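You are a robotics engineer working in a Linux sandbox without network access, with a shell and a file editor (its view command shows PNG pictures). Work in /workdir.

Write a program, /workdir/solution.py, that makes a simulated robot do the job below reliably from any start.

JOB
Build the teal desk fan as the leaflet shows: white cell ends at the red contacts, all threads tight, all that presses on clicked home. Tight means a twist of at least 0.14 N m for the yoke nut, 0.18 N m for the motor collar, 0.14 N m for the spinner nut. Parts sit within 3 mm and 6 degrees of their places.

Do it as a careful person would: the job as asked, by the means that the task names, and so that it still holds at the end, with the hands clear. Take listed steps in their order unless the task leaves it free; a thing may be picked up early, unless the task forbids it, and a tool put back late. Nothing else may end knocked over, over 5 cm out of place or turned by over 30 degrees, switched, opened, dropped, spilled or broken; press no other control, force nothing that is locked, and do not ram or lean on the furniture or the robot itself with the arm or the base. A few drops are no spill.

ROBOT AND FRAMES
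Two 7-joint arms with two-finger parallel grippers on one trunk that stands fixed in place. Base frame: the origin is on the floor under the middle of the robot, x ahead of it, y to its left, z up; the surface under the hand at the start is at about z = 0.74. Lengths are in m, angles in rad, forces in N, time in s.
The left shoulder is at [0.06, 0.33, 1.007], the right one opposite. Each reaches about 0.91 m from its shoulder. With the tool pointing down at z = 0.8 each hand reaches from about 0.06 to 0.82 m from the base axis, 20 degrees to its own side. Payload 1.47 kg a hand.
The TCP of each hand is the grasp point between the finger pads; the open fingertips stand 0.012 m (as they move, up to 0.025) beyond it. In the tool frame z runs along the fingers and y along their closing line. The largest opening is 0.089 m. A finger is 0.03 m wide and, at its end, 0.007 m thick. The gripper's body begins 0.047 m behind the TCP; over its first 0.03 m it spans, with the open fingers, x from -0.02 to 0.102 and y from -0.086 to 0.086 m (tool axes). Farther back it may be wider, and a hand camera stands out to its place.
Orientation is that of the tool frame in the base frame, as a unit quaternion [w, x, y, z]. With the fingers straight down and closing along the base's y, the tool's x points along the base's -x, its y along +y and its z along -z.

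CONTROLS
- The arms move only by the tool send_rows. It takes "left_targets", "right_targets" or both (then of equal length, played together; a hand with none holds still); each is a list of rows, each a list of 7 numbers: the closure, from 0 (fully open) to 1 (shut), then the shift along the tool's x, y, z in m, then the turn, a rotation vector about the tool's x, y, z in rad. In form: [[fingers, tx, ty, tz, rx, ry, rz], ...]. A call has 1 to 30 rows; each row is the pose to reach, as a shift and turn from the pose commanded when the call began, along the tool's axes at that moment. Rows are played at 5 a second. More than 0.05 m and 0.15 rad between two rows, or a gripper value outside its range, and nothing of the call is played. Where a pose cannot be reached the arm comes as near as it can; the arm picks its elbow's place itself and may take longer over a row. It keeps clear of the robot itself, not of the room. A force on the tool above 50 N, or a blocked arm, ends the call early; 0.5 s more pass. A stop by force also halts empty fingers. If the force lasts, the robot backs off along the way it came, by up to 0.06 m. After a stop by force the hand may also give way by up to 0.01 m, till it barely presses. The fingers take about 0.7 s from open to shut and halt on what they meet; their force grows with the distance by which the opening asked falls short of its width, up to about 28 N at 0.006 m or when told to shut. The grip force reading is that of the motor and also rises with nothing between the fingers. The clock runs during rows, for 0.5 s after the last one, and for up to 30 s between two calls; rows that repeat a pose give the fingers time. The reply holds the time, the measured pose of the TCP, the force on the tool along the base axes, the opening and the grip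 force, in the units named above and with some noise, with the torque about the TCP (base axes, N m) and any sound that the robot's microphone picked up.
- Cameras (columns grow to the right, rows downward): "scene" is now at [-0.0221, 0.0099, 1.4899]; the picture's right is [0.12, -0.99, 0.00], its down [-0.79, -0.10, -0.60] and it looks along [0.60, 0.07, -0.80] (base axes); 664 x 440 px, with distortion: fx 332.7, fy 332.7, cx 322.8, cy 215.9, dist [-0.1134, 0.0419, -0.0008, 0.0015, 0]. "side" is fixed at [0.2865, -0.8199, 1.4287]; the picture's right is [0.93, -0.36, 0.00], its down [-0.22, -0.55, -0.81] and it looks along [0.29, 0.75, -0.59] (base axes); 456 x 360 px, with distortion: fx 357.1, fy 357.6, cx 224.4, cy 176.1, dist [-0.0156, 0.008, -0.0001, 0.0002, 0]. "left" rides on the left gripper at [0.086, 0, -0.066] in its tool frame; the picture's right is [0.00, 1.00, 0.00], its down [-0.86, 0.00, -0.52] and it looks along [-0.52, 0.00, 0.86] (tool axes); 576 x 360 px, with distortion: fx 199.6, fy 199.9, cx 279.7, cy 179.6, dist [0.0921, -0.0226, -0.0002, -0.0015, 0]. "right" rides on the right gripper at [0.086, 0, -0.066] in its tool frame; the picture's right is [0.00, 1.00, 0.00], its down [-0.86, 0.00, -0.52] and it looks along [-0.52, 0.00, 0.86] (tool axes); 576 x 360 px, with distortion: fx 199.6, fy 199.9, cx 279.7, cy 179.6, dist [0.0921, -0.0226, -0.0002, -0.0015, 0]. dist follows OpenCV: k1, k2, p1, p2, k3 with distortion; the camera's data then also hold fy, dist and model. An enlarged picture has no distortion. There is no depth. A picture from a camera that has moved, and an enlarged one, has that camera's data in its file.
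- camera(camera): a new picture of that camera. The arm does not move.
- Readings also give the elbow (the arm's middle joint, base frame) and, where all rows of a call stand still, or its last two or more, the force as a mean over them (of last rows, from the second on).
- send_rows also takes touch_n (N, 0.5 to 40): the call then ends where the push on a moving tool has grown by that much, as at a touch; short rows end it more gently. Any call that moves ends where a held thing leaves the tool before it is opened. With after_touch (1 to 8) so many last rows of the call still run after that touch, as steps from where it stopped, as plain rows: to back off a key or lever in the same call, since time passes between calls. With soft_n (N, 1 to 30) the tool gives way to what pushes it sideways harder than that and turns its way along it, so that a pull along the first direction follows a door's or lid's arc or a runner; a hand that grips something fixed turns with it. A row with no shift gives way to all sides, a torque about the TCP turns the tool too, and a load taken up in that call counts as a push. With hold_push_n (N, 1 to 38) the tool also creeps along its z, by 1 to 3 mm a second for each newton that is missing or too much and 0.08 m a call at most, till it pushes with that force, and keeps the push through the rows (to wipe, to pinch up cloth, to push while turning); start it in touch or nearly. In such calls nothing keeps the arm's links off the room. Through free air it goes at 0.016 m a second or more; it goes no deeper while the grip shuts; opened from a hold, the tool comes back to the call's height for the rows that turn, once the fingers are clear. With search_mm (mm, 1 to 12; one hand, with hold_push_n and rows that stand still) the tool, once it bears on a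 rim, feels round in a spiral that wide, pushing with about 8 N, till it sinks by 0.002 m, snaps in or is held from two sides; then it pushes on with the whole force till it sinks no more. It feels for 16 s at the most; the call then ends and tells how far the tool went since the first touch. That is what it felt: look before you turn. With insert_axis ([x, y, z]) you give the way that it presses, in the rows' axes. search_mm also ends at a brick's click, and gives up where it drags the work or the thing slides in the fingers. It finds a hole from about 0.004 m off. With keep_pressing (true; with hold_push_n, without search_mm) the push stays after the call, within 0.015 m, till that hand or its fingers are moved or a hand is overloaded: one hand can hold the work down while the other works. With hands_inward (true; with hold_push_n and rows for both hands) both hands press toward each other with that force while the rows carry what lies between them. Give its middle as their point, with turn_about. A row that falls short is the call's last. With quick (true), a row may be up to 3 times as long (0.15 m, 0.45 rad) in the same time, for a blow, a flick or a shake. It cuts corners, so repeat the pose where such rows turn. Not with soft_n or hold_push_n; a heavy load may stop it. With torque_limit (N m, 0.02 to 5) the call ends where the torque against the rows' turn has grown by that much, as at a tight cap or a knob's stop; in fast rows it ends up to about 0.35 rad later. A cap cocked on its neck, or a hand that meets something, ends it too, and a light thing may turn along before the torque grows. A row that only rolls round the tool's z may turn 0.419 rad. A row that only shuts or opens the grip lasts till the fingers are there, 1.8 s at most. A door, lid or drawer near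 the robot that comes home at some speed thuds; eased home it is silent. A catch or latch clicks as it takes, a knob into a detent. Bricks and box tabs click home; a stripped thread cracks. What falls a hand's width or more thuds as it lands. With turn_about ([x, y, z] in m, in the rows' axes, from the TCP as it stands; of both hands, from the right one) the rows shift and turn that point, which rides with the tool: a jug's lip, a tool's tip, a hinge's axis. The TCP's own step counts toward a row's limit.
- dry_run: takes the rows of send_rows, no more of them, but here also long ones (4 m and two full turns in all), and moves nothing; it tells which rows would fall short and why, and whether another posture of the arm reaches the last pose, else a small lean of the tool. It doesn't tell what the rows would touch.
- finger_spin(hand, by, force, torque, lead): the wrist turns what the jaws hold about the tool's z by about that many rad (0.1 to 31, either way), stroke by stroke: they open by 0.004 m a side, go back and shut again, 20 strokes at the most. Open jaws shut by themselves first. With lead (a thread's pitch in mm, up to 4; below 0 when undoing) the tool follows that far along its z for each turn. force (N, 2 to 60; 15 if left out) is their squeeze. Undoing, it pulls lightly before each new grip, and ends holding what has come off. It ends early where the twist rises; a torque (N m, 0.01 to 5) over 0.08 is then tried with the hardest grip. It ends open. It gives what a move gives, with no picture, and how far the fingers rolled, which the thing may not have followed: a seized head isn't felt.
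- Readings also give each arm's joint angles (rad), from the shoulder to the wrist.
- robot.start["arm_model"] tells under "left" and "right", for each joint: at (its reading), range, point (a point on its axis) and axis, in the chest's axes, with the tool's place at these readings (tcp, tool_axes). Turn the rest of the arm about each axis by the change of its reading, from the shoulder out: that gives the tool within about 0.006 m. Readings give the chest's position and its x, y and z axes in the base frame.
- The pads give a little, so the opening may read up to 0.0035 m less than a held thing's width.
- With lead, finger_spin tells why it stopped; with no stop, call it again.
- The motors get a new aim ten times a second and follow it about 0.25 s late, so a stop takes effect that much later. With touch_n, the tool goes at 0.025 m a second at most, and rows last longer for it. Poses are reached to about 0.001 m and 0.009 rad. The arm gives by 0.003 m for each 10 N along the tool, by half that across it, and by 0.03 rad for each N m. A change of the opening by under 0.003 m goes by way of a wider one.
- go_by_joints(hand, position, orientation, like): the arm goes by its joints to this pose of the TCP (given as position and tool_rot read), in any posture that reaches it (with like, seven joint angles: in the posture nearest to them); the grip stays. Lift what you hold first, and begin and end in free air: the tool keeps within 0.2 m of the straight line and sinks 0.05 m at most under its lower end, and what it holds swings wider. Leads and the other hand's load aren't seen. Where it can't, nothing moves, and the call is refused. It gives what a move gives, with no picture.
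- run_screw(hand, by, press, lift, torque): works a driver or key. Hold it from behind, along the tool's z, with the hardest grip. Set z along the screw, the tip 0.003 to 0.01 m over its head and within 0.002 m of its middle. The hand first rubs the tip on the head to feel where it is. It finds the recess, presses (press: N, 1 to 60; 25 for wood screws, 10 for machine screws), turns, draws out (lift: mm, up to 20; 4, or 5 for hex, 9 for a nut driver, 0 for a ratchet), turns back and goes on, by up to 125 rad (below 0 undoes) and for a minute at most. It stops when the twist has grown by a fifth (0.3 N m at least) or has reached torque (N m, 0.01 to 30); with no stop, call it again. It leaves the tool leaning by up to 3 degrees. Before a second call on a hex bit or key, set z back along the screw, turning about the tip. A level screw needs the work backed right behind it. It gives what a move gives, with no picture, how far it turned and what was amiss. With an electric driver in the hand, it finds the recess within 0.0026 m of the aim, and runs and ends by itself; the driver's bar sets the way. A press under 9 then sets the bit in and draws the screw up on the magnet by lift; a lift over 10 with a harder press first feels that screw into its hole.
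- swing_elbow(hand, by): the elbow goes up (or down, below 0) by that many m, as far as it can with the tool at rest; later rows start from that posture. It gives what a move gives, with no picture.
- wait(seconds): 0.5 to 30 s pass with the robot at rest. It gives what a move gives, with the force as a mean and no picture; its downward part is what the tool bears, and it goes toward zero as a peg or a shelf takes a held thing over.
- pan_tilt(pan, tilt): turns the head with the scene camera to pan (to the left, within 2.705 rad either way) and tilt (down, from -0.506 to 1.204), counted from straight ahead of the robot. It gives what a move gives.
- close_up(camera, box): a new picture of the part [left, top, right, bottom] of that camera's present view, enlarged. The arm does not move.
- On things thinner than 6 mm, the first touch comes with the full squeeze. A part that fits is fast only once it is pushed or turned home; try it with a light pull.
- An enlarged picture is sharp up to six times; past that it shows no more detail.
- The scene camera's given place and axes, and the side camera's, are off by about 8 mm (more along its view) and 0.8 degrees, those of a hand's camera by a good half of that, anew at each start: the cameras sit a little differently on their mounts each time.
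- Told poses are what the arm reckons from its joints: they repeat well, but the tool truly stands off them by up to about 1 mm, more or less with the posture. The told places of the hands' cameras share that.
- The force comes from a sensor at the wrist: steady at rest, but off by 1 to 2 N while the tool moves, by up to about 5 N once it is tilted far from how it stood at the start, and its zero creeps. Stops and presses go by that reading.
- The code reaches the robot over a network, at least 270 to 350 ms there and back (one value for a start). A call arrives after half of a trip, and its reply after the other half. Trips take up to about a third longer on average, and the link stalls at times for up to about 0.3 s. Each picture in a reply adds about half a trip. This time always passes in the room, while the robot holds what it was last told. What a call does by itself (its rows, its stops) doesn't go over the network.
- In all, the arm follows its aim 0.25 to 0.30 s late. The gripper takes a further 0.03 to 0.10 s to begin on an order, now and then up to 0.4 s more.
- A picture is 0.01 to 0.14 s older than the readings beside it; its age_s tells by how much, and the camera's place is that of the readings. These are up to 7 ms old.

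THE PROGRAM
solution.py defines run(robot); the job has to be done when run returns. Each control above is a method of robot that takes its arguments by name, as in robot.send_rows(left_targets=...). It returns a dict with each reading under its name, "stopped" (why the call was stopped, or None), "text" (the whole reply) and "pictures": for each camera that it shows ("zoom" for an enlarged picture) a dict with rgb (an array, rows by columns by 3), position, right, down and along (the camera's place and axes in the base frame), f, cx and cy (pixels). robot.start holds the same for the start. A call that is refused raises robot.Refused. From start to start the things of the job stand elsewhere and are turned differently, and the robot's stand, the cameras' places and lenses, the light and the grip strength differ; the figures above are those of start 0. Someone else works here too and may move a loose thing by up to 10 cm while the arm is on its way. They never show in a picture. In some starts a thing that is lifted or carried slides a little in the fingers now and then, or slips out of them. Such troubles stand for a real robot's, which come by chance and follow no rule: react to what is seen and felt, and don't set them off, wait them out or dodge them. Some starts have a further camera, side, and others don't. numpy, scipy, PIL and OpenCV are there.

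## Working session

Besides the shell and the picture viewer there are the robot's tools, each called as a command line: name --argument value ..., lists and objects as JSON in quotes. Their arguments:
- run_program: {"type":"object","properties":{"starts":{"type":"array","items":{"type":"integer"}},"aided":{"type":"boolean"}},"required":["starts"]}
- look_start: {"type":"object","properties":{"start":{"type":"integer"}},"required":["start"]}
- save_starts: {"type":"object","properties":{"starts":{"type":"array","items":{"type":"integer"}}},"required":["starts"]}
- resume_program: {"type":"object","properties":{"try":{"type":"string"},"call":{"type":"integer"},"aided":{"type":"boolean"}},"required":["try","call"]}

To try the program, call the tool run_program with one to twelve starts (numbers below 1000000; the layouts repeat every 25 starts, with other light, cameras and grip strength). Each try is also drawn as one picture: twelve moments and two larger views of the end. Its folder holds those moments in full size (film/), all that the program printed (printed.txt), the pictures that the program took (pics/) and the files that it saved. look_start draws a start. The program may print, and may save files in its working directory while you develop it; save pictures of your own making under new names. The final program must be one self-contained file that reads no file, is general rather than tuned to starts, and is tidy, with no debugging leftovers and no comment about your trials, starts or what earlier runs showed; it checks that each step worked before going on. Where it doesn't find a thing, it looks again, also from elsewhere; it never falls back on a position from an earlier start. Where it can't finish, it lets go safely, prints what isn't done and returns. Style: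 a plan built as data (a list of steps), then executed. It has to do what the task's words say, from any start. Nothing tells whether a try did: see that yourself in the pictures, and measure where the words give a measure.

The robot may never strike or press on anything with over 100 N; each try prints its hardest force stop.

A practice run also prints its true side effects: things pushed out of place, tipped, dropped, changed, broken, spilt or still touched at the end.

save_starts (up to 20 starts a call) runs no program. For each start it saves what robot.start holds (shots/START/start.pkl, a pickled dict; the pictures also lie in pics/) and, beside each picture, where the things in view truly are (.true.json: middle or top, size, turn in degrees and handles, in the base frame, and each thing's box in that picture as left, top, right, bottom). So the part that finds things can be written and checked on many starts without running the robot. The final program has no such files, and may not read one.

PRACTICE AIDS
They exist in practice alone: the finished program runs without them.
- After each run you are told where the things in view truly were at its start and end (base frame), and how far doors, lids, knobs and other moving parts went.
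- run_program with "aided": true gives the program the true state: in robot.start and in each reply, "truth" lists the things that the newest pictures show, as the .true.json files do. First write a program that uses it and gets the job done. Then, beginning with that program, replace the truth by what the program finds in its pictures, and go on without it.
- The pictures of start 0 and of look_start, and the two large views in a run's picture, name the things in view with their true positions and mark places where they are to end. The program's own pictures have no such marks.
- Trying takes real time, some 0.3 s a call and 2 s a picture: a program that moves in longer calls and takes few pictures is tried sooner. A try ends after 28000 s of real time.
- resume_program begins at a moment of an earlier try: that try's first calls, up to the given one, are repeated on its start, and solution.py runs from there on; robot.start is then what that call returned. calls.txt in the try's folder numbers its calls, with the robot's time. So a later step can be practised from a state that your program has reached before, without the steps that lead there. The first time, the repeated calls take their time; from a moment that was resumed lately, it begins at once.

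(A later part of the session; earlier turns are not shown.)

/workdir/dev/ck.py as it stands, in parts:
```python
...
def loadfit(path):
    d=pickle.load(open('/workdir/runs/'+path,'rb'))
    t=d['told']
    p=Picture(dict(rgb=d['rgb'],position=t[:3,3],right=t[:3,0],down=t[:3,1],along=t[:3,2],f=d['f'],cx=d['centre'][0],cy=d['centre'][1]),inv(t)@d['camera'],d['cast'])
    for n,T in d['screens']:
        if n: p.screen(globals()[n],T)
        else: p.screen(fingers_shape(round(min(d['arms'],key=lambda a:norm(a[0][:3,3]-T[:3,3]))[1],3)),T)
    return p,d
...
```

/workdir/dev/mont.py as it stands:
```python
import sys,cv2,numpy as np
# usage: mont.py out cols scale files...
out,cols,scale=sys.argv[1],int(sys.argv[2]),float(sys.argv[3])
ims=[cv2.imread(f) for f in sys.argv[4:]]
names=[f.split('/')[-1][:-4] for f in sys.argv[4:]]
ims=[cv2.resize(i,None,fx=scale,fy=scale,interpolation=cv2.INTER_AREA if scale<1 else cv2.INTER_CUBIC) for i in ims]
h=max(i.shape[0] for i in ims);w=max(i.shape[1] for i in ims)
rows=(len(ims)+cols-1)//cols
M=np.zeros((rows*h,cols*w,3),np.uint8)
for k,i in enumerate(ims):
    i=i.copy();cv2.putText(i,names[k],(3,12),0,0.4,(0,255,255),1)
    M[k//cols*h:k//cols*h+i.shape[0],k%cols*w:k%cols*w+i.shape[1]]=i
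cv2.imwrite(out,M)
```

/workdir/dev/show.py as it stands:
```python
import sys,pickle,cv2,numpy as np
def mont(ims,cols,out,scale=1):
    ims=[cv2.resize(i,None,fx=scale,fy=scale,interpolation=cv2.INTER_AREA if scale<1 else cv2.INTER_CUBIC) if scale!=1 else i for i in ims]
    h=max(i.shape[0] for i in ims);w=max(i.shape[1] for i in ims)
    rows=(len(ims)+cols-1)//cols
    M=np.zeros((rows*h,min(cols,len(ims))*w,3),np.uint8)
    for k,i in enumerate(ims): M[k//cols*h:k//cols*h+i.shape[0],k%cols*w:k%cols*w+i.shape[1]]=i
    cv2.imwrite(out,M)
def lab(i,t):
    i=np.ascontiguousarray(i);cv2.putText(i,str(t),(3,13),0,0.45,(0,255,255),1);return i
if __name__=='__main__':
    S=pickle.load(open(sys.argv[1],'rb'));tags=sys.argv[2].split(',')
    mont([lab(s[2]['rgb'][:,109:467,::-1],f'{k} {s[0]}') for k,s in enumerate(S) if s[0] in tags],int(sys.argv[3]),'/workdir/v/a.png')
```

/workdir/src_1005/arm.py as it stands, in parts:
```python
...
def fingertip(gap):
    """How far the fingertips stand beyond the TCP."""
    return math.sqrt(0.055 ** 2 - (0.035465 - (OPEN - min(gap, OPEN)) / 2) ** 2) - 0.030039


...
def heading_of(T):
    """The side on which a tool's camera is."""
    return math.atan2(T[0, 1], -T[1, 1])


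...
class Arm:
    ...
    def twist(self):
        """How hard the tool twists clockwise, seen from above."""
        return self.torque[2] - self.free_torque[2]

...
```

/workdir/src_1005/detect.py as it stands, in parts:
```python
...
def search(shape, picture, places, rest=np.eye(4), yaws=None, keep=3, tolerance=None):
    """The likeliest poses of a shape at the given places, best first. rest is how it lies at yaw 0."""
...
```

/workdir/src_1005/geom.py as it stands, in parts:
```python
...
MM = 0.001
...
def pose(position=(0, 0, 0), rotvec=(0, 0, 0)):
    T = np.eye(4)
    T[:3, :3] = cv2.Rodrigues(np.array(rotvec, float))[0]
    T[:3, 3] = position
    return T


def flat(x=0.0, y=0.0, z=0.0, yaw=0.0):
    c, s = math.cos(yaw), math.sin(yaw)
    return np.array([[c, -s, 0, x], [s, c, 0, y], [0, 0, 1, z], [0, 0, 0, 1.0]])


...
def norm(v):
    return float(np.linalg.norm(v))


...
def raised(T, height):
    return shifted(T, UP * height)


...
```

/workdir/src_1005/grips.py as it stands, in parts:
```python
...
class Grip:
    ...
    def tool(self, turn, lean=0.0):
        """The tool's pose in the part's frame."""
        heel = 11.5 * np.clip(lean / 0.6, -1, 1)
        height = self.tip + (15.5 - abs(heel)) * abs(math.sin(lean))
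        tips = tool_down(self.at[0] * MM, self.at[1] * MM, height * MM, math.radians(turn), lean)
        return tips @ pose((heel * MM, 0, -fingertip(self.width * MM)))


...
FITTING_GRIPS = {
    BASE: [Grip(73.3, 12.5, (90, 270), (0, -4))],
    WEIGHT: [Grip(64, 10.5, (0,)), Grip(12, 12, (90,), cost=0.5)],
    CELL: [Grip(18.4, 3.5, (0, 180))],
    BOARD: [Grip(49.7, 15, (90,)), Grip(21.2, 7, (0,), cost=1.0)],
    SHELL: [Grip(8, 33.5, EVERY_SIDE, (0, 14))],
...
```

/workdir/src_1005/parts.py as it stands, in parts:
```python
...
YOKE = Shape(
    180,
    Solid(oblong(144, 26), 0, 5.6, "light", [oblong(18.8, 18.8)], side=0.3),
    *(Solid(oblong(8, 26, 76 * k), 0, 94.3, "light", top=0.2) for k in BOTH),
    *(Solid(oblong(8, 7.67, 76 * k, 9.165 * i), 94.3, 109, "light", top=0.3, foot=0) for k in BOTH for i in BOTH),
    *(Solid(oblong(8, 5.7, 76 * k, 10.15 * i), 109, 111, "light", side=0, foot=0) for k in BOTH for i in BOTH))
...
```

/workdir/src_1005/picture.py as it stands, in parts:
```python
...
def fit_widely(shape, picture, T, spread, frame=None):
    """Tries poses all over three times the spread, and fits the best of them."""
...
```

```bash
cd /workdir; cat src/picture.py
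```

```text
# --------------------------------------------------------------------------
# Pictures, and fitting shapes to their edges
# --------------------------------------------------------------------------

class Picture:
    """An enlarged picture (which has no distortion) with its camera."""

    def __init__(self, data, correction=np.eye(4), cast=0.0):
        self.rgb = np.asarray(data["rgb"], np.float32)
        self.smooth = cv2.GaussianBlur(self.rgb, (0, 0), 1.0)
        axes = np.array([data["right"], data["down"], data["along"]], float).T
        self.told = pose(data["position"], Rotation.from_matrix(axes).as_rotvec())
        self.camera = self.told @ correction
        self.cast = cast
        self.f, self.centre = float(data["f"]), np.array([data["cx"], data["cy"]], float)
        self.size = np.array(self.rgb.shape[1::-1])
        self.screens = []
        self.taken = np.zeros(self.rgb.shape[:2], np.uint8)
        self.clues, self.cluttered = {}, False

    def view(self, cluttered=False):
        """A copy in which more things can be noted. In a cluttered one, what is sought may lie on them."""
        view = copy.copy(self)
        view.screens, view.taken, view.clues, view.cluttered = list(self.screens), self.taken.copy(), {}, cluttered
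        return view

    def pixels(self, points):
        """Pixels of points given in the camera's frame."""
        return self.f * points[..., :2] / np.maximum(points[..., 2:], 1e-3) + self.centre

    def project(self, points):
        return self.pixels(apply(inv(self.camera), points))

    def shows(self, pixels, margin=0.0):
        return np.all((pixels >= margin) & (pixels <= self.size - 1 - margin), -1)

    def grain(self, point):
        """The size of a pixel at that point."""
        return float(apply(inv(self.camera), point)[2]) / self.f

    def screen(self, shape, T):
        """Notes a known thing, which hides what lies behind it and is nothing else."""
        self.screens.append((shape.solids, inv(T)))
        for solid in shape.solids:
            corners = apply(inv(self.camera) @ T, solid.corners)
            if corners[:, 2].min() > 5 * MM:
                cv2.fillConvexPoly(self.taken, cv2.convexHull(np.rint(self.pixels(corners)).astype(np.int32)), 1)

    def screened(self, points):
        hidden = np.zeros(len(points), bool)
        for solids, back in self.screens:
            doubt = ~hidden & (sample(self.taken, self.project(points)[None])[0] > 0 if len(points) else False)
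            hidden[doubt] = hidden_by(solids, apply(back, points[doubt]), apply(back, self.camera[:3, 3]))
        return hidden


def sample(image, pixels):
    places = pixels.astype(np.float32)
    return cv2.remap(image, places[..., 0], places[..., 1], cv2.INTER_LINEAR, borderMode=cv2.BORDER_REPLICATE)


def mosaic(tiles):
    """Joins enlarged pictures of one camera into one."""
    f = min(tile["f"] for tile in tiles)
    boxes = [(np.array([[0, 0], tile["rgb"].shape[1::-1]]) - [tile["cx"], tile["cy"]]) * f / tile["f"] for tile in tiles]
    low = np.min([box[0] for box in boxes], 0)
    size = tuple(int(x) for x in np.max([box[1] for box in boxes], 0) - low)
    total = np.zeros((size[1], size[0], 4), np.float32)
    for tile, box in zip(tiles, boxes):
        rows, columns = (np.minimum(np.arange(n), np.arange(n)[::-1]) for n in tile["rgb"].shape[:2])
        share = np.outer(np.minimum(rows, 20) + 0.01, np.minimum(columns, 20) + 0.01)[..., None]
        layer = np.concatenate([tile["rgb"] * share, share], 2).astype(np.float32)
        total += cv2.warpAffine(layer, np.c_[np.eye(2) * f / tile["f"], box[0] - low], size)
    return dict(tiles[0], rgb=total[..., :3] / np.maximum(total[..., 3:], 1e-9), f=f, cx=-low[0], cy=-low[1])


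class EdgeView:
    """The edges of a shape that one picture should show, and where it does show them."""

    STEP = 0.5
    NOISE = 2.0

    def __init__(self, shape, picture, to_camera):
        self.picture = picture
        self.grain = max(float(apply(to_camera, shape.middle)[2]), 0.03) / picture.f
        eye, evenly = inv(to_camera)[:3, 3], toppled(picture.camera @ to_camera)
        points, ways, out, trust = seen_edges(shape.solids, eye, max(4 * self.grain, 0.5 * MM), evenly)
        seen = picture.shows(picture.pixels(apply(to_camera, points)), 4)
        seen[seen] = ~picture.screened(apply(picture.camera @ to_camera, points[seen] + 0.3 * MM * out[seen]))
        self.points, self.ways, self.trust = points[seen], ways[seen], trust[seen]
        self.share = float(self.trust.sum() / max(trust.sum(), 1e-6))

    def steepness(self, to_camera, count):
        """How fast the colour changes across each edge, at count steps to either side."""
        self.at = self.picture.pixels(apply(to_camera, self.points))
        way = self.picture.pixels(apply(to_camera, self.points + 1e-4 * self.ways)) - self.at
        way /= np.linalg.norm(way, axis=1, keepdims=True) + 1e-12
        self.normals, self.found = way[:, ::-1] * [1, -1], self.at
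        if not len(way):
            return np.zeros((0, 2 * count + 1))
        across = self.at[:, None] + np.arange(-count - 1, count + 2)[:, None] * self.STEP * self.normals[:, None]
        profile = sum(sample(self.picture.smooth, across + k * way[:, None]) for k in (-3, -1.5, 0, 1.5, 3)) / 5
        return np.linalg.norm(profile[:, 2:] - profile[:, :-2], axis=2) / (2 * self.STEP)

    def match(self, to_camera, reach):
        """Looks across each edge, up to reach pixels, for the step in colour that belongs to it."""
        count = int(reach / self.STEP) + 1
        slope, offsets = self.steepness(to_camera, count + 1), np.arange(-count, count + 1) * self.STEP
        left, middle, right = slope[:, :-2], slope[:, 1:-1], slope[:, 2:]
        worth = np.where((middle >= left) & (middle > right) & (middle > self.NOISE), np.sqrt(middle), 0)
        best = np.argmax(worth * np.exp(-1.5 * (offsets / reach) ** 2), 1)
        a, b, c, worth = (x[np.arange(len(best)), best] for x in (left, middle, right, worth))
        offset = offsets[best] + self.STEP * np.clip(0.5 * (a - c) / np.minimum(a - 2 * b + c, -1e-6), -1, 1)
        self.found = self.at + offset[:, None] * self.normals
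        self.weight = self.trust * ramp(worth ** 2, self.NOISE, 4 * self.NOISE)

    def misses(self, to_camera):
        return np.sum((self.picture.pixels(apply(to_camera, self.points)) - self.found) * self.normals, 1)

    def support(self, to_camera):
        """How much of the edges the picture shows where they should be."""
        near = np.exp(-0.5 * (self.misses(to_camera) / max(1.0, 0.25 * MM / self.grain)) ** 2)
        return float(np.sum(np.minimum(2 * self.weight, self.trust) * near))


@dataclass
class Fit:
    values: np.ndarray
    doubt: np.ndarray
    agreement: float
    share: float
    views: list
    pose: np.ndarray = None
    score: float = 0.0


def adjust(shape, pictures, placing, spread, reach, start=0.0):
    """Finds the values for which placing(values), the shape's pose in each camera, fits the pictures."""
    free = np.flatnonzero(spread)
    values, stiffness = np.zeros(len(spread)) + start, 1 / np.array(spread, float)[free] ** 2
    for k, fraction in enumerate((1, 0.8, 0.6, 0.45, 0.3, 0.2, 0, 0)):
        places = placing(values)
        if k in (0, 4):
            views = [EdgeView(shape, picture, place) for picture, place in zip(pictures, places)]
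        moved = [placing(values + 1e-6 * np.eye(len(spread))[j]) for j in free]
        normal, pull = np.diag(stiffness), values[free] * stiffness
        for i, view in enumerate(views):
            span = max(2.0, max(fraction * reach, 0.35 * MM) / view.grain)
            view.match(places[i], span)
            miss = view.misses(places[i])
            slopes = np.array([view.misses(other[i]) - miss for other in moved]).T / 1e-6
            weight = 0.3 * view.weight / (miss ** 2 + (span / 3) ** 2)
            normal, pull = normal + slopes.T @ (slopes * weight[:, None]), pull + slopes.T @ (weight * miss)
        values[free] -= np.linalg.solve(normal, pull)
    doubt = np.zeros(len(spread))
    doubt[free] = np.sqrt(np.diag(np.linalg.inv(normal)))
    support = sum(view.support(place) for view, place in zip(views, placing(values)))
    agreement = support / max(sum(view.trust.sum() for view in views), 1e-6)
    return Fit(values, doubt, float(agreement), max(view.share for view in views), views)


def fit(shape, pictures, T, spread, reach, frame=None, start=0.0):
    """Fits a pose, which may shift and turn by about spread along the axes of frame."""
    frame = pose(apply(T, shape.middle)) if frame is None else frame
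    rest, cameras = inv(frame) @ T, [inv(picture.camera) @ frame for picture in pictures]
    result = adjust(shape, pictures, lambda x: [camera @ nudge(x) @ rest for camera in cameras], spread, reach, start)
    result.pose = frame @ nudge(result.values) @ rest
    return result


TRIALS = np.vstack([np.zeros(6), qmc.Halton(6, seed=0).random(4000) * 2 - 1])


def fit_widely(shape, picture, T, spread, frame=None):
    """Tries poses all over three times the spread, and fits the best of them."""
    frame = pose(apply(T, shape.middle)) if frame is None else frame
    rest, camera = inv(frame) @ T, inv(picture.camera) @ frame
    view = EdgeView(shape, picture, camera @ rest)
    sizes = np.array(spread) * (1, 1, 1, *[shape.radius] * 3)
    trials = 3 * TRIALS[:, np.argsort(np.argsort(-sizes))] * spread
    count = int(3 * norm(sizes) / view.grain / view.STEP) + 1
    steep = np.sqrt(np.minimum(view.steepness(camera @ rest, count), 12 * view.NOISE))
    steep = maximum_filter1d(steep, 1 + 2 * int(0.2 * MM / view.grain / view.STEP), axis=1)
    slopes = np.array([view.misses(camera @ nudge(1e-6 * step) @ rest) for step in np.eye(6)]) / 1e-6
    moves = trials @ slopes / view.STEP
    merits = steep[np.arange(len(steep)), np.clip(np.rint(moves).astype(int) + count, 0, 2 * count)] @ view.trust
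    best = fit(shape, [picture], T, spread, 1.5 * MM, frame)
    for _ in range(4):
        k = np.argmax(merits)
        other = fit(shape, [picture], T, spread, MM, frame, trials[k])
        best = other if other.agreement > best.agreement + 0.02 else best
        merits[np.linalg.norm((trials - trials[k]) * (1, 1, 1, *[shape.radius] * 3), axis=1) < 1.5 * MM] = 0
    return best


def on_level(shape, shift=20 * MM, turn=0.3, T=np.eye(4)):
    """The spread of a thing that rests on a level surface."""
    return (shift, shift, 0, 0, 0, turn if shape.period or abs(T[2, 2]) < 0.9 else 0)
```

```bash
cd /workdir/dev; d=../runs/037_start136/fits; ls $d | grep -E "^0(7[5-9]|8[0-9]|9[0-9]).*jpg"; python mont.py /workdir/v/a.png 2 0.8 "$d/075_last look_yoke.jpg" $d/076_held_yoke.jpg $d/077_locate_shell.jpg $d/093_held_yoke.jpg; grep -n "AGREED =\|LIKELY =\|AGREED," ../src/*.py | head -3; grep -h "held yoke" ../runs/03[467]_start*/log.txt | awk '{print $5,$6,$7,$8}' | head -70 | tr '\n' ';'
```

```text
075_last look_yoke.jpg
076_held_yoke.jpg
077_locate_shell.jpg
078_held_yoke.jpg
079_locate_shell.jpg
080_held_yoke.jpg
081_locate_shell.jpg
082_held_yoke.jpg
083_locate_shell.jpg
084_held_yoke.jpg
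085_locate_shell.jpg
086_held_yoke.jpg
087_locate_shell.jpg
088_held_yoke.jpg
089_locate_shell.jpg
090_held_yoke.jpg
091_held_yoke.jpg
092_held_yoke.jpg
093_held_yoke.jpg
094_held_yoke.jpg
095_held_yoke.jpg
../src/eyes.py:7:LIKELY = 0.55
../src/eyes.py:8:AGREED = 0.5
firm 0.87 0.86 0.88;firm 0.83 0.82 0.82;firm 0.82 0.83 0.83;firm 0.85 0.85 0.88;firm 0.82 0.80 0.85;firm 0.80 0.80 0.82;firm 0.83 0.83 0.84;firm 0.85 0.83 0.85;firm 0.83 0.82 0.82;firm 0.86 0.83 0.86;firm 0.84 0.84 0.83;firm 0.70 0.72 0.73;SUNK 0.69 0.81 0.87;firm 0.83 0.85 0.86;firm 0.83 0.85 0.86;firm 0.83 0.86 0.87;firm 0.83 0.86 0.86;firm 0.83 0.86 0.87;firm 0.83 0.86 0.87;firm 0.82 0.85 0.86;firm 0.71 0.79 0.86;firm 0.83 0.82 0.82;firm 0.82 0.84 0.84;firm 0.78 0.84 0.85;firm 0.83 0.81 0.87;firm 0.85 0.85 0.86;firm 0.80 0.80 0.81;firm 0.83 0.84 0.87;firm 0.85 0.82 0.86;firm 0.69 0.70 0.69;SUNK 0.68 0.81 0.87;firm 0.84 0.86 0.87;firm 0.82 0.85 0.86;firm 0.86 0.87 0.88;firm 0.86 0.86 0.87;firm 0.88 0.88 0.88;firm 0.87 0.87 0.85;firm 0.81 0.81 0.85;firm 0.83 0.82 0.88;firm 0.87 0.87 0.88;firm 0.87 0.87 0.87;firm 0.88 0.88 0.88;firm 0.88 0.88 0.88;firm 0.86 0.86 0.86;firm 0.86 0.87 0.87;firm 0.87 0.87 0.87;firm 0.84 0.81 0.87;firm 0.88 0.88 0.87;firm 0.88 0.88 0.88;firm 0.87 0.86 0.87;firm 0.86 0.87 0.87;firm 0.86 0.86 0.86;firm 0.86 0.86 0.87;firm 0.87 0.87 0.87;firm 0.84 0.83 0.88;firm 0.79 0.82 0.86;firm 0.86 0.83 0.88;firm 0.84 0.84 0.86;firm 0.82 0.78 0.86;firm 0.85 0.84 0.86;firm 0.85 0.81 0.86;firm 0.74 0.74 0.75;firm 0.83 0.83 0.87;firm 0.77 0.72 0.82;firm 0.83 0.76 0.87;firm 0.86 0.84 0.88;firm 0.74 0.79 0.81;firm 0.76 0.78 0.82;firm 0.78 0.78 0.80;firm 0.77 0.77 0.81;
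```

View /workdir/v/a.png

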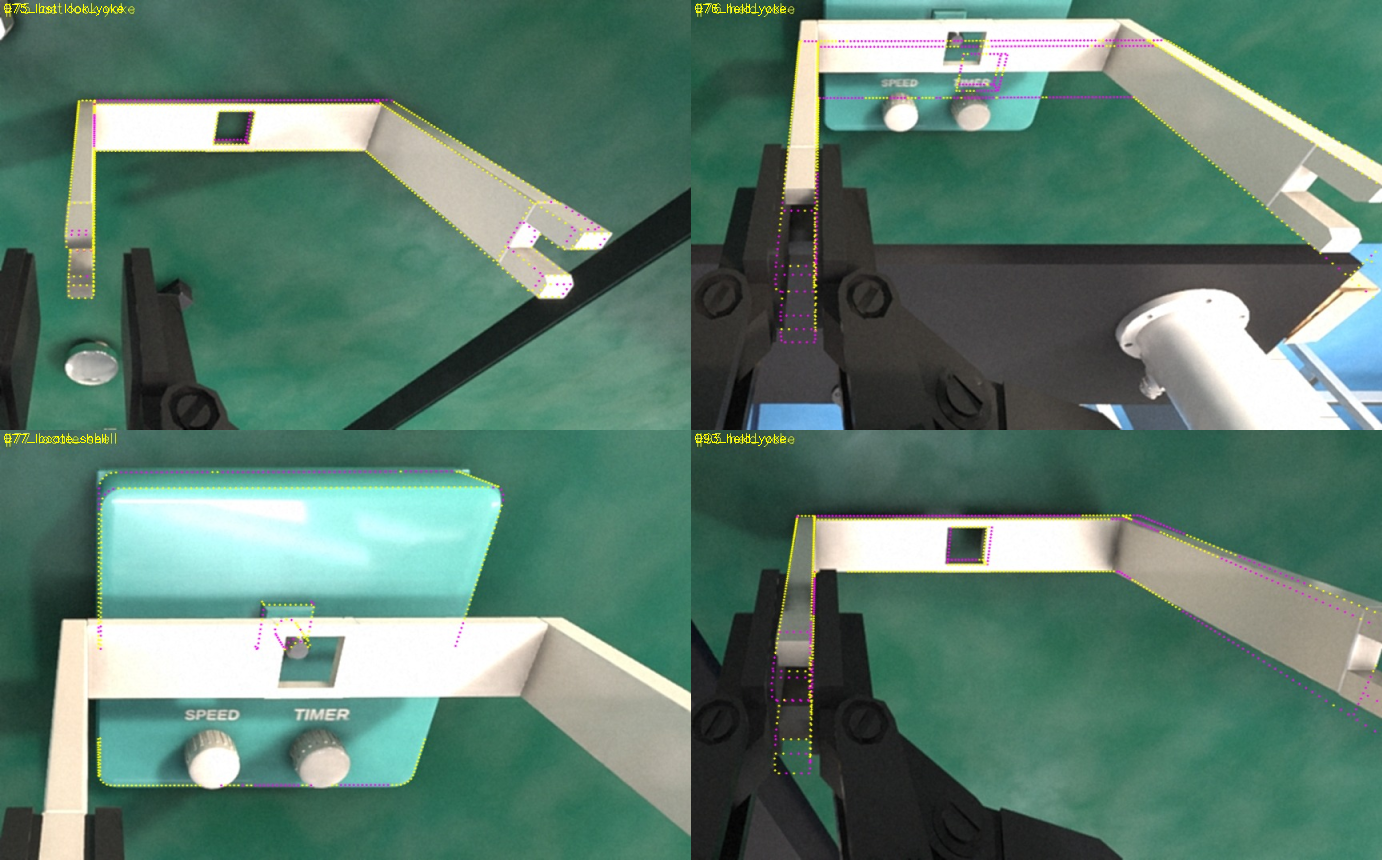

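```bash
cd /workdir/runs; grep -H "held .* \(SUNK\|SWUNG\|TURNED\)" 03[0-7]_start*/log.txt | sed 's/\/log.txt:/ /; s/_start/:/' | awk '{$2="";$3="";$4="";print}' | cut -c1-120 | head -70; cat ../dev/yokes.py; cat ../src/parts.py | sed -n 1,110p
```

```text
030:90    nut SUNK 0.43 0.79 0.92 [-0.9 0.64 -1.51 0.07 2.1 -0.04] #37
030:92    base SUNK 0.50 0.77 0.77 [ 1.8 0.38 0.3 0. -2.73 0.88] #21
031:93    clip1 SUNK 0.59 0.74 0.83 [ 1.95 0.2 -1.99 2.58 -6.52 -3.94] #43
031:93    clip1 SWUNG 0.40 0.34 0.74 [ -0.51 0.94 0.24 -0.43 -232.36 10.44] #54
031:93    spinner SWUNG 0.28 0.30 0.51 [ -3.8 -0.05 5.35 0. -24.37 0. ] #76
031:94    base SUNK 0.46 0.73 0.79 [ 1.54 0.3 2.96 0.04 -8.62 0.79] #17
031:94    spinner SUNK 0.40 0.67 0.69 [-0.62 1.17 -1.11 0.01 1.69 -0.01] #29
031:95    shell SWUNG 0.41 0.53 0.89 0.54 [ -0.21 0.06 1.32 3.14 -75.17 -11.09] #18
032:93    nut SUNK 0.33 0.91 0.92 [-1.06 0.43 -2.16 -0.7 -7.61 0.26] #40
032:93    weight1 SUNK 0.62 0.77 0.91 [-1.21 0.52 -1.76 0.26 2.97 3.21] #71
032:93    weight1 SUNK 0.71 0.86 0.95 [-0.68 0.61 -0.36 0.13 7.59 -2.52] #75
032:94    spinner SUNK 0.48 0.68 0.69 [-0.38 1.33 -0.85 0.01 0.7 -0.01] #48
032:94    cap SWUNG 0.47 0.48 0.80 [ -1.33 1.23 -0.16 -0.74 -77.01 0. ] #76
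032:94    cap SWUNG 0.28 0.37 0.63 [ 0.15 -0.35 -1.21 -1.26 43.35 -0. ] #85
032:94    knob1 SUNK 0.45 0.65 0.76 [ 0.66 0.15 2. -0.04 -0.86 0.02] #104
032:95    clip1 SUNK 0.52 0.67 0.88 [-0.53 1.6 2.48 1.17 -6.33 -1.64] #29
032:95    cap SWUNG 0.42 0.41 0.66 [ -1.67 0.76 0.1 0.04 -76.39 0. ] #57
032:95    cap SWUNG 0.34 0.54 0.78 [-4.57 0.49 3.29 -0.02 71.06 0. ] #61
033:100    drum SUNK 0.50 0.84 0.84 0.84 [ 1.1 1.07 -1.1 1.06 -1.87 0.34] #112
033:101    knob2 SUNK 0.55 0.69 0.67 [-0.14 1.15 0.7 0.07 1.08 -0. ] #57
033:101    yoke SUNK 0.46 0.74 0.74 [ 1.19 0.73 -0.36 2.17 -2.25 -10.06] #68
033:102    board TURNED 0.24 0.25 0.30 0.74 [ -0.48 0.03 -0.71 0.79 0.61 -156.78] #11
033:102    weight1 SUNK 0.47 0.84 0.85 [-7.05 0.86 5.05 -2.27 -0.07 1.63] #39
033:102    cell2 SWUNG 0.45 0.55 0.85 [ -3.28 1.23 4.98 -0.06 -156.06 5.61] #57
033:102    board TURNED 0.31 0.30 0.32 0.76 [ -0.96 0.1 -0.9 -0.61 3.13 -194.47] #62
033:103    drum SUNK 0.48 0.87 0.87 0.87 [ 1.72 0.49 -0.73 0.78 -4.97 1.79] #105
033:106    weight2 SUNK 0.52 0.68 0.77 [ 1. 0.1 4.17 0.26 -0.6 1.22] #39
033:108    board TURNED 0.35 0.37 0.52 0.70 [ -3.02 -1.77 4.81 1.68 -0.24 -134.69] #82
033:108    shell SUNK 0.60 0.82 0.83 0.84 [ 1.81 0.75 0.03 0.02 -2.43 1.21] #90
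033:108    knob1 SUNK 0.30 0.58 0.72 [-0.01 0.51 -2.76 0.03 -0.14 0. ] #103
033:108    drum SUNK 0.42 0.86 0.86 0.86 [ 1.9 0.85 -0.41 1.02 -3.92 -1.48] #140
033:111    impeller TURNED 0.46 0.45 0.73 0.80 [ -0.34 0.06 -0.17 0.2 -0.39 -50.72] #152
034:114    board SUNK 0.58 0.72 0.73 0.73 [-0.67 0.99 -0.6 0.37 0.86 -1.22] #11
034:114    weight2 SUNK 0.58 0.74 0.73 [ 0.04 0.83 -0.53 0.03 0.37 -0.71] #29
034:114    impeller SUNK 0.71 0.84 0.84 0.84 [ 0.26 0.61 -1.71 0.08 0.32 -1.08] #117
034:115    nut SWUNG 0.38 0.46 0.73 [ 0.05 0.01 -0.81 -0.33 -55.41 0. ] #94
034:117    weight1 SUNK 0.73 0.85 0.96 [ 0.3 -0.84 -2.1 0.17 -8.61 -3.07] #22
034:117    clip2 SUNK 0.67 0.84 0.84 [ 0.41 -0.42 0.83 2.58 1.25 -3.72] #135
034:118    knob1 SUNK 0.56 0.70 0.70 [-0.21 1.01 0.82 0.07 -0.69 -0. ] #80
034:119    yoke SUNK 0.69 0.81 0.87 [ 1.07 0.49 -3.99 1.84 -0.4 -2.59] #70
034:120    weight2 SUNK 0.57 0.82 0.81 [-4.76 0.18 4.82 -1.84 -0.26 2.04] #43
034:122    knob1 SUNK 0.61 0.77 0.81 [-0.21 1.21 0.61 0.08 -0.71 -0. ] #55
034:122    knob2 SUNK 0.55 0.79 0.82 [-0.09 1.18 0.61 0.08 -1.65 -0. ] #60
034:122    clip2 SUNK 0.79 0.92 0.96 [-0.31 1.07 0.38 0.23 -4.24 -2.88] #91
034:123    weight2 SUNK 0.56 0.71 0.74 [-1.37 0.58 4.75 -0.57 0.34 2.19] #30
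034:123    drum TURNED 0.51 0.57 0.80 0.80 [ 2.14 0.35 -1.61 -0.74 -0.76 8.53] #87
036:113    base SUNK 0.55 0.74 0.76 [ 1.72 0.56 -0.16 -0.2 -2.2 0.22] #18
036:113    knob1 SUNK 0.67 0.81 0.83 [ 0.09 0.65 1.11 0.05 -2.13 0.01] #82
036:113    drum SUNK 0.54 0.81 0.80 0.80 [ 1.43 0.58 -0.94 0.52 -4.55 -0.99] #108
036:113    impeller TURNED 0.37 0.35 0.39 0.74 [ 1.79 0.5 -1.69 -0.26 -0.66 -97.17] #138
036:119    shell SUNK 0.64 0.79 0.83 0.82 [ 1.73 0.12 -0.53 0.34 -2.69 -3.99] #48
036:119    knob2 SUNK 0.54 0.77 0.82 [-0.1 1.06 -0.17 0.05 -0.68 -0. ] #53
036:119    yoke SUNK 0.68 0.81 0.87 [ 1.35 0.73 -3.91 2.09 0.81 2.85] #70
036:119    drum SUNK 0.54 0.83 0.86 0.86 [ 1.8 0.45 -0.69 2.19 -5.89 -0.83] #93
036:124    shell SUNK 0.71 0.86 0.87 0.87 [ 1.72 0.12 -0.04 -0.41 -2.61 3.07] #56
036:124    knob1 SUNK 0.41 0.72 0.74 [-0.12 1.34 -0.82 -0. 0.13 -0. ] #70
036:124    drum SUNK 0.53 0.83 0.86 0.85 [ 1.6 0.32 -1.34 0.53 -5.95 0.57] #131
036:126    shell SUNK 0.67 0.83 0.84 0.84 [ 1.07 1.14 -0.24 0.37 -3.63 0.8 ] #50
036:127    weight1 SUNK 0.60 0.87 0.89 [-6.93 0.34 5.05 -1.48 -0.31 1.23] #41
036:128    drum SUNK 0.49 0.86 0.87 0.86 [ 1.34 0.96 -0.78 1.9 -5.39 0.06] #89
036:129    base SUNK 0.47 0.72 0.73 [ 1.63 0.09 0.33 0.27 -0.47 0.08] #18
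036:129    knob2 SUNK 0.40 0.64 0.67 [-0.06 1.45 -0.23 0.02 0.63 0. ] #56
036:129    knob1 SUNK 0.45 0.67 0.68 [-0.04 1.44 0.04 0.01 0.69 -0. ] #62
036:129    clip1 SUNK 0.80 0.95 0.95 [ 0.24 1.34 1.82 0.06 0.56 -0.04] #96
036:129    clip2 SUNK 0.82 0.95 0.96 [-0.13 1.34 -0.02 0.02 2.44 1.63] #101
036:130    shell SWUNG 0.43 0.54 0.90 0.55 [ -0.23 0.54 0.37 0.71 -85.07 -7.79] #18
036:130    nut SUNK 0.15 0.66 0.72 [ 0.06 0.48 -4.72 -0. -3.61 0. ] #79
036:131    base SUNK 0.42 0.71 0.74 [-0.13 0.3 4.2 0.18 -8.57 -1.37] #17
036:132    shell SUNK 0.66 0.87 0.89 0.88 [ 0.8 0.32 2.79 0.08 4.03 -3.51] #61
036:132    drum SUNK 0.54 0.84 0.85 0.83 [ 1.45 0.69 -1.18 0.94 -4.1 2.95] #99
import sys,glob,re; A=sys.argv[1:]; sys.argv=sys.argv[:1]
from ck import *
def cases():
    for d in sorted(glob.glob('/workdir/runs/03[346]_start*')):
        log=open(d+'/log.txt').read(); m=re.search(r'=== STEP \d+ yoke \n(.*?)=== STEP',log,re.S)
        if not m: continue
        L=m.group(1).split('\n'); ai=[i for i,l in enumerate(L) if '] after yoke' in l]
        if not ai: continue
        L=L[:ai[0]]
        held=[i for i,l in enumerate(L) if '] held yoke' in l]; shut=[i for i,l in enumerate(L) if '] shut yoke' in l][-1]
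        first=[i for i in held if i>shut][0]
        h=[l for l in L if '] height' in l][-1]; call=int(h[1:].split()[0]); height=float(h.split()[-1])
        run=d.split('/')[-1]; num=lambda l:int(l.split('#')[-1])
        _,last=loadfit(f'{run}/fits/{num(L[held[-1]]):03d}.pkl'); _,aft=loadfit(f'{run}/fits/{num([l for l in L if "locate yoke" in l][-1]):03d}.pkl')
        pic,dd=loadfit(f'{run}/fits/{num(L[first]):03d}.pkl')
        k=int(np.argmin([norm(a[0][:3,3]-dd['pose'][:3,3]) for a in dd['arms']])); side=('left','right')[k]
        blk=re.search(r'\n\[%d\] .*?(?=\n\[\d+\] )'%call,open(d+'/replies.txt').read(),re.S).group(0)
        pos=eval(re.search(side+r'_position: (.*)',blk).group(1)); w,*xyz=eval(re.search(side+r'_tool_rot: (.*)',blk).group(1))
        seat=pose(pos,Rotation.from_quat([*xyz,w]).as_rotvec())
        hold_last=inv(last['arms'][k][0])@last['pose']
        seat[2,3]=aft['pose'][2,3]+hold_last[2,3]+height*MM
        true=apply(inv(seat),aft['pose'][:3,3])
        hand=dd['arms'][k][0]; felt=inv(hand)@dd['pose']
        nominal=min((inv(FITTING_GRIPS[YOKE][0].tool(t))@flat(yaw=y) for t in (90,270) for y in (0,math.pi)),key=lambda T:norm(twist(inv(T)@felt)*(1,1,1,.1,.1,.1)))
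        yield run,side,pic,hand,nominal,felt,true,sum('] lower' in l for l in L[shut:]),L[first].split()[4]
if __name__=='__main__':
    E=[]
    for run,side,pic,hand,nominal,felt,true,n,kind in cases():
        pads=hand@pose((0,0,fingertip(8*MM)-5*MM)); T=hand@nominal
        out=[nominal[:3,3]-true,felt[:3,3]-true]; ag=[]
        for spread in ((2*MM,.6*MM,2*MM,.02,.02,.01),(1*MM,.3*MM,.5*MM,.015,.01,.005)):
            s=fit_widely(YOKE,pic,T,spread,pads); out.append((inv(hand)@s.pose)[:3,3]-true); ag.append((round(s.agreement,2),(s.values*1000).round(1).tolist()))
        E.append(out); print(run[2:],side[0],n,kind,*[(o*1000).round(1) for o in out],ag[0],flush=True)
    E=np.array(E)*1000; print('median',np.median(E,0).round(2).tolist()); print('mad',(1.48*np.median(np.abs(E-np.median(E,0)),0)).round(2).tolist()); print('std',E.std(0).round(2).tolist())


# --------------------------------------------------------------------------
# The things on the bench (mm; the origin is the middle of the underside)
# --------------------------------------------------------------------------

BOTH = (-1, 1)
CELL_ROWS = (-4, 30)
ALONG_X = pose((0, 0, 9.2 * MM), (0, math.pi / 2, 0))
FAINT = dict(top=0.3, side=0.0, foot=0.0)
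BLANK = dict(top=0.0, side=0.0, foot=0.0)

BASE = Shape(
    360,
    Solid(oblong(137.5, 127.5), 0, 4.5, "teal", top=0.3, side=0.7, foot=0.6),
    Solid(oblong(132.5, 122.5, corner=5), 4.5, 12.6, "teal", [oblong(128.4, 118.4, corner=3)], top=0.5, side=0, foot=0),
    *(Solid(oblong(52, 8, 0, y), 4, 7.6, "dark") for y in CELL_ROWS),
    *(Solid(oblong(4.2, 16, 34.95 * k, y), 4, 20.75, "red" if k > 0 else "dark") for y in CELL_ROWS for k in BOTH),
    *(Solid(oblong(5.8, 2.8, 22 * i, y + 11.1 * k), 4, 17.2, "dark") for y in CELL_ROWS for i in BOTH for k in BOTH),
    *(Solid(oblong(17.5, 69.7, 52 * k, 14), 4, 10.5, "teal", [oblong(15.5, 67.5, 52 * k, 14)], **FAINT) for k in BOTH),
    *(Solid(oblong(3.6, 28, 40.5 * k, -42), 4, 11.8, "teal", **FAINT) for k in BOTH))

WEIGHT = Shape(180, Solid(oblong(12.1, 64), 0, 19.9, "light", mirror=True, side=0.4, foot=0.3, fillet=0.8))

CELL = Shape(
    360,
    Solid(disc(18.5), -32.3, 24.5, "purple", top=0.5, foot=1.0, frame=ALONG_X),
    Solid(disc(18.5), 24.5, 31.6, "light", foot=0.5, fillet=0.2, frame=ALONG_X),
    Solid(disc(8), 31.6, 33, frame=ALONG_X, **BLANK))

BOARD = Shape(
    180,
    Solid(oblong(75.8, 24), 0, 2.4, "lime", side=0, foot=0.1),
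    Solid(oblong(13.7, 21.2), 2.4, 11.5, "dark", foot=0.5),
    *(Solid(oblong(11.9, 12, 22 * k), 2.4, 9.6, "light", mirror=True, side=0.2, foot=0.1) for k in BOTH),
    *(Solid(disc(5.9, 22 * k), 9.6, 36, "light", mirror=True, side=0.4) for k in BOTH))

SHELL = Shape(
    360,
    Solid(oblong(136.6, 126.2, corner=5.7), 0, 27.25, "teal", side=0.5, fillet=2.0),
    *(Solid(disc(8.75, 22 * k, -42), 27.25, 27.3, "dark", top=3.0, side=0, foot=0) for k in BOTH),
    Solid(oblong(18, 18, 0, 14), 27.3, 31.5, "teal", top=0.7, side=0.5, foot=0.5),
    Solid(disc(8, 0, 14), 32.7, 48.3, "grey", top=0.3, side=1.5),
    Solid(disc(6, 0, 14), 48.3, 49.7, top=0.7, side=0, foot=0))

KNOB = Shape(0, Solid(disc(20.4), 0, 13.7, "light", side=0.4, fillet=0.8))

YOKE = Shape(
    180,
    Solid(oblong(144, 26), 0, 5.6, "light", [oblong(18.8, 18.8)], side=0.3),
    *(Solid(oblong(8, 26, 76 * k), 0, 94.3, "light", top=0.2) for k in BOTH),
    *(Solid(oblong(8, 7.67, 76 * k, 9.165 * i), 94.3, 109, "light", top=0.3, foot=0) for k in BOTH for i in BOTH),
    *(Solid(oblong(8, 5.7, 76 * k, 10.15 * i), 109, 111, "light", side=0, foot=0) for k in BOTH for i in BOTH))

NUT = Shape(0, Solid(disc(30.2), 4, 16.2, "dark", [disc(8.65)], side=0.4),
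            Solid(disc(18), 0, 4, None, [disc(10.6)], **FAINT))

DRUM = Shape(
    180,
    Solid(disc(130.4), 0, 51.8, "teal", [disc(125.1)], side=0.5),
    Solid(disc(38), 0, 19.9, "teal", [disc(32.1)], side=0.3, foot=0),
    *(Solid(oblong(3, 16, 12.8 * k), 3, 19.9, "teal", top=0.7, side=0, foot=0) for k in BOTH),
    *(Solid(oblong(6.5, 18.2, 68.25 * k), 25, 39, "teal", top=1.5, side=0.5) for k in BOTH),
    *(Solid(oblong(8.6, 9.9, 75.8 * k), 29.2, 38.7, "teal", top=3.0, side=1.5, foot=1.0) for k in BOTH))

SPOKES = Shape(30, *(Solid(oblong(42, 2.5, 41), 0, 2.5, side=0, foot=0, frame=flat_mm(degrees=15 + 30 * k)) for k in range(12)))

CLIP = Shape(180, Solid(oblong(12.8, 31), 0, 5.8, "dark", top=0.6, side=0.6, foot=1.0),
             Solid(oblong(11.45, 30.3), 5.8, 14, "dark", side=0.6, foot=0))

MOTOR = Shape(
    180,
    Solid(disc(28.1, flats=22), 0, 21.7, "light", mirror=True, side=0.3, foot=0.2, fillet=0.2),
    Solid(disc(11.9), 21.7, 27, "orange", side=0.7, foot=0.7),
    Solid(disc(5.9), 27, 53.7, "grey", top=0.4, side=0.6, mirror=True))

COLLAR = Shape(0, Solid(disc(46.3), 12, 15, "light", [disc(14.8)], side=0, foot=0),
               Solid(disc(46.3), 0, 12, "light", [disc(39.1)], top=0, side=0.3))

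BLADE = np.array([(10.6, -7.8, 0.2), (23.4, -14.1, 0.2), (37.7, -18.5, 0.2), (54.1, -17.6, 0.2),
                  (54.3, 17.6, 11.3), (41.2, 7.8, 11.3), (27.7, 3.5, 11.0), (13.0, 1.7, 11.1)])
IMPELLER = Shape(
    72,
    Solid(disc(26), 0, 19, "grey", [disc(6.6)], side=0.3, foot=0),
    *(Sheet(apply(flat_mm(degrees=72 * k), BLADE), "grey", 0.4) for k in range(5)))

SPINNER = Shape(0, Solid(disc(22.4), 0, 10, "orange", top=0.4, side=0.4),
                Solid(disc(19.9), 10, 12.7, "orange", top=0.7, side=0, foot=0))

GRILLE = Shape(
    0,
    Solid(disc(136.7), 0, 21.9, "light", [disc(125.2)], side=0.5),
    Solid(disc(86.5), 19, 21.9, "light", [disc(82.1)], **FAINT),
    Solid(disc(42.2), 19, 31.5, "light", [disc(30.6)], side=0.2, foot=0))

CAP = Shape(0, Solid(disc(38.3), 6, 13.2, "light", mirror=True, side=0.3, foot=0.2, fillet=0.8),
            Solid(disc(30), 0, 6, top=0, side=0.01, foot=0.01, fillet=0.6))

RACK_FLOOR = 6.2 * MM
RACK = Shape(
    180,
    Solid(oblong(71.5, 63.3), 0, 6.2, "dark", side=0.5, foot=0.5),
    *(Solid(oblong(6, 3, 26 * k, y), 6.2, 15, "dark", **FAINT) for k in BOTH for y in (-28, -6, 6, 28)))

LEAFLET = Shape(360, Solid(oblong(305, 510, 152.5), -3, 0, "light", side=0, foot=0,
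                           frame=pose(rotvec=(0, -math.radians(55), 0))))

BENCH = Shape(180, Solid(oblong(845, 1222), -1, 0, "mat", side=0, foot=0))
```

```bash
cd /workdir/runs; grep -H "NOT HOME.*\(snap\|pop\)" 0*/log.txt | cut -c1-120 | head; echo ---; python - <<'E'
import glob,re,collections,numpy as np
H=collections.defaultdict(list)
for f in sorted(glob.glob('/workdir/runs/03[3467]_start*/log.txt')):
    step=None;h=None
    for l in open(f):
        m=re.search(r'=== STEP \d+ (.*)',l)
        if m: step=m.group(1).strip()
        elif '] height' in l: h=float(l.split()[-1])
        elif '] after ' in l: H[step].append(h)
for s,v in H.items(): v=np.array(v); print(s,len(v),'median %.1f sd %.2f'%(np.median(v),v.std()),np.sort(v)[[0,1,-3,-2,-1]])
E
grep -n "def places" -A22 ../src/world.py; grep -n "def free_floor" -A16 ../src/world.py; grep -n "taken" ../src/world.py
```

```text
033_start108/log.txt:[877 1525s] NOT HOME -0.38 ['snap'] 
---
weight 95 median 0.3 sd 0.37 [-0.3  -0.24  1.08  1.48  2.21]
cell 94 median 1.3 sd 0.82 [-4.02 -0.63  2.53  2.58  2.59]
dial board 47 median 0.2 sd 3.05 [-0.35 -0.33  1.64  1.69 21.2 ]
shell 47 median 0.5 sd 3.02 [-0.33 -0.22  1.14  1.26 21.2 ]
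knob 94 median -0.4 sd 0.89 [-2.05 -1.51  0.82  0.92  7.3 ]
yoke 46 median 0.5 sd 0.52 [-1.   -0.37  1.3   1.66  2.29]
yoke nut 46 median 8.0 sd 0.35 [7.47 7.52 8.45 9.03 9.3 ]
drum 46 median 0.9 sd 0.27 [0.23 0.3  1.32 1.35 1.41]
clip 91 median 0.1 sd 0.97 [-0.74 -0.73  1.5   1.66  8.7 ]
motor 45 median 0.4 sd 0.36 [-0.44 -0.38  0.95  1.45  1.47]
motor collar 45 median 6.9 sd 0.98 [0.71 6.53 7.4  7.97 8.19]
impeller 45 median 0.2 sd 0.40 [-0.3  -0.19  1.21  1.29  1.65]
spinner nut 45 median 5.6 sd 0.30 [4.87 4.96 6.04 6.3  6.61]
grille 45 median 0.2 sd 1.47 [-0.58 -0.55  2.78  6.7   7.2 ]
cap 44 median -0.4 sd 1.42 [-1.46 -1.15  4.5   4.5   5.  ]
97:    def places(self, step, beyond=0.0):
98-        """A grid over the part of the bench on which things may lie, and beyond it over the next bench."""
99-        xy = np.mgrid[-0.39:0.37:step, -0.58 - beyond:0.58:step].reshape(2, -1).T
100-        return apply(self.bench, np.c_[xy, np.zeros(len(xy))])
101-
102-    def nooks(self, shape, floor, step):
103-        """Places over a grid on the bench for the middle of a part that rests on or against other things."""
104-        cloud = np.vstack([apply(thing.pose, thing.shape.cloud) for thing in self.standing([self.leaflet])])
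105-        places = np.vstack([floor + UP * rise for rise in np.arange(5 * MM, cloud[:, 2].max() + shape.radius - TABLE_Z, step)])
106-        return places[np.isfinite(cKDTree(cloud).query(places, distance_upper_bound=shape.radius)[0])]
107-
108-    def possible(self, shape, T):
109-        """Whether a shape at T keeps fairly clear of the bench and of the known things."""
110-        for thing in self.standing():
111-            if norm(thing.middle - apply(T, shape.middle)) < thing.shape.radius + shape.radius:
112-                there = inv(thing.pose) @ T
113-                if max(thing.shape.holds(apply(there, shape.core)).mean(), shape.holds(apply(inv(there), thing.shape.core)).mean()) > 0.25:
114-                    return False
115-        return lowest(shape, T) > TABLE_Z - shape.radius / 7
116-
117-    def gaps(self, T, boxes, but=(), mirrored=False):
118-        """How far boxes (in the frame T) are from each thing that is near."""
119-        back, near = inv(T), {}
154:    def free_floor(self, places, but=()):
155-        """For each place on the bench, how far the nearest thing or edge is."""
156-        free = (BENCH.corners.max(0)[:2] - np.abs(apply(inv(self.bench), places)[:, :2])).min(1)
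157-        for part in self.standing(but):
158-            tree = cKDTree(apply(part.pose, part.shape.cloud)[:, :2])
159-            free = np.minimum(free, tree.query(places[:, :2])[0] - part.doubt)
160-        for place in self.taken:
161-            free = np.minimum(free, np.linalg.norm(places - place, axis=1) - 0.05)
162-        return free
18:    mistaken are places at which it has seemed to lie since then.
32:    mistaken: tuple = ()
42:        self.mistaken += (self.middle,)
47:        return not self.searches and any(norm(apply(T, self.shape.middle) - place) < 8 * MM for place in self.mistaken)
64:        self.bench, self.taken = None, []
160:        for place in self.taken:
```

```bash
cd /workdir/dev; cat > t.py <<'E'
import sys; sys.argv=sys.argv[:1]
from ck import *
import time
for n in (76,78,93):
    pic,d=loadfit(f'037_start136/fits/{n:03d}.pkl')
    k=int(np.argmin([norm(a[0][:3,3]-d['pose'][:3,3]) for a in d['arms']])); hand=d['arms'][k][0]
    felt=inv(hand)@d['pose']
    nominal=min((inv(FITTING_GRIPS[YOKE][0].tool(t))@flat(yaw=y) for t in (90,270) for y in (0,math.pi)),key=lambda T:norm(twist(inv(T)@felt)*(1,1,1,.1,.1,.1)))
    T=hand@nominal; pads=hand@pose((0,0,fingertip(8*MM)-5*MM)); upright=flat(*pads[:3,3],heading_of(pads))
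    for s in np.arange(2.5,40,12):
        t=time.time(); lower=raised(T,-s*MM)
        a=fit_widely(YOKE,pic,lower,(0.3*MM,0.6*MM,2.5*MM,0.001,0.003,0.004),upright)
        b=fit_widely(YOKE,pic,lower,(2*MM,0.6*MM,2*MM,0.002,0.08,0.008),pads)
        print(n,s,*[(round(x.agreement,2),(twist(inv(pads)@x.pose@inv(T)@pads)*1000).round(1).tolist()) for x in (a,b)],round(time.time()-t,2))
E
python t.py
```

```text
76 2.5 (0.56, [0.9, -0.1, 10.0, 1.5, -1.9, -11.4]) (0.6, [3.1, -0.0, 8.1, 3.1, -5.0, 3.4]) 0.33
76 14.5 (0.68, [1.2, -0.1, 23.3, 1.7, -1.1, -9.6]) (0.66, [3.7, -0.0, 20.6, 3.7, -3.1, 7.9]) 0.3
76 26.5 (0.76, [1.1, -0.1, 24.3, 1.0, -5.3, -9.5]) (0.79, [1.8, -0.1, 23.8, 4.0, -7.0, -5.2]) 0.29
76 38.5 (0.6, [0.9, -0.1, 30.5, 1.3, -3.6, -10.6]) (0.6, [1.1, -0.1, 32.1, 1.3, -12.8, -9.8]) 0.29
78 2.5 (0.56, [0.6, -0.1, 10.3, 1.7, -3.1, -12.9]) (0.58, [3.3, 0.0, 8.7, 2.2, -6.4, 4.6]) 0.3
78 14.5 (0.71, [1.1, -0.1, 23.2, 1.5, -2.2, -9.2]) (0.67, [3.9, 0.0, 20.4, 2.5, -3.4, 9.4]) 0.3
78 26.5 (0.78, [1.2, -0.0, 24.1, 0.5, -6.3, -8.7]) (0.8, [1.9, -0.0, 23.6, 3.0, -8.5, -4.0]) 0.3
78 38.5 (0.6, [0.7, -0.1, 30.6, 1.1, -4.2, -11.4]) (0.63, [1.4, -0.0, 30.9, 1.1, -12.0, -6.7]) 0.29
93 2.5 (0.25, [-0.5, 1.9, 4.8, 1.3, 5.1, -7.1]) (0.54, [-6.8, -0.3, -1.1, -0.1, -235.6, -2.7]) 0.3
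93 14.5 (0.23, [-3.9, -0.1, 12.4, -0.2, -4.7, 1.2]) (0.57, [-8.4, -0.4, 4.2, -0.6, -266.7, -5.5]) 0.29
93 26.5 (0.2, [-6.0, -0.2, 18.4, -2.8, -8.1, 11.2]) (0.32, [-17.5, -0.8, 17.9, -0.1, -241.8, 6.0]) 0.31
93 38.5 (0.17, [-10.5, -0.4, 37.4, -2.8, -5.2, 10.6]) (0.26, [-16.2, -0.4, 38.9, 0.7, -77.5, -4.2]) 0.28
```

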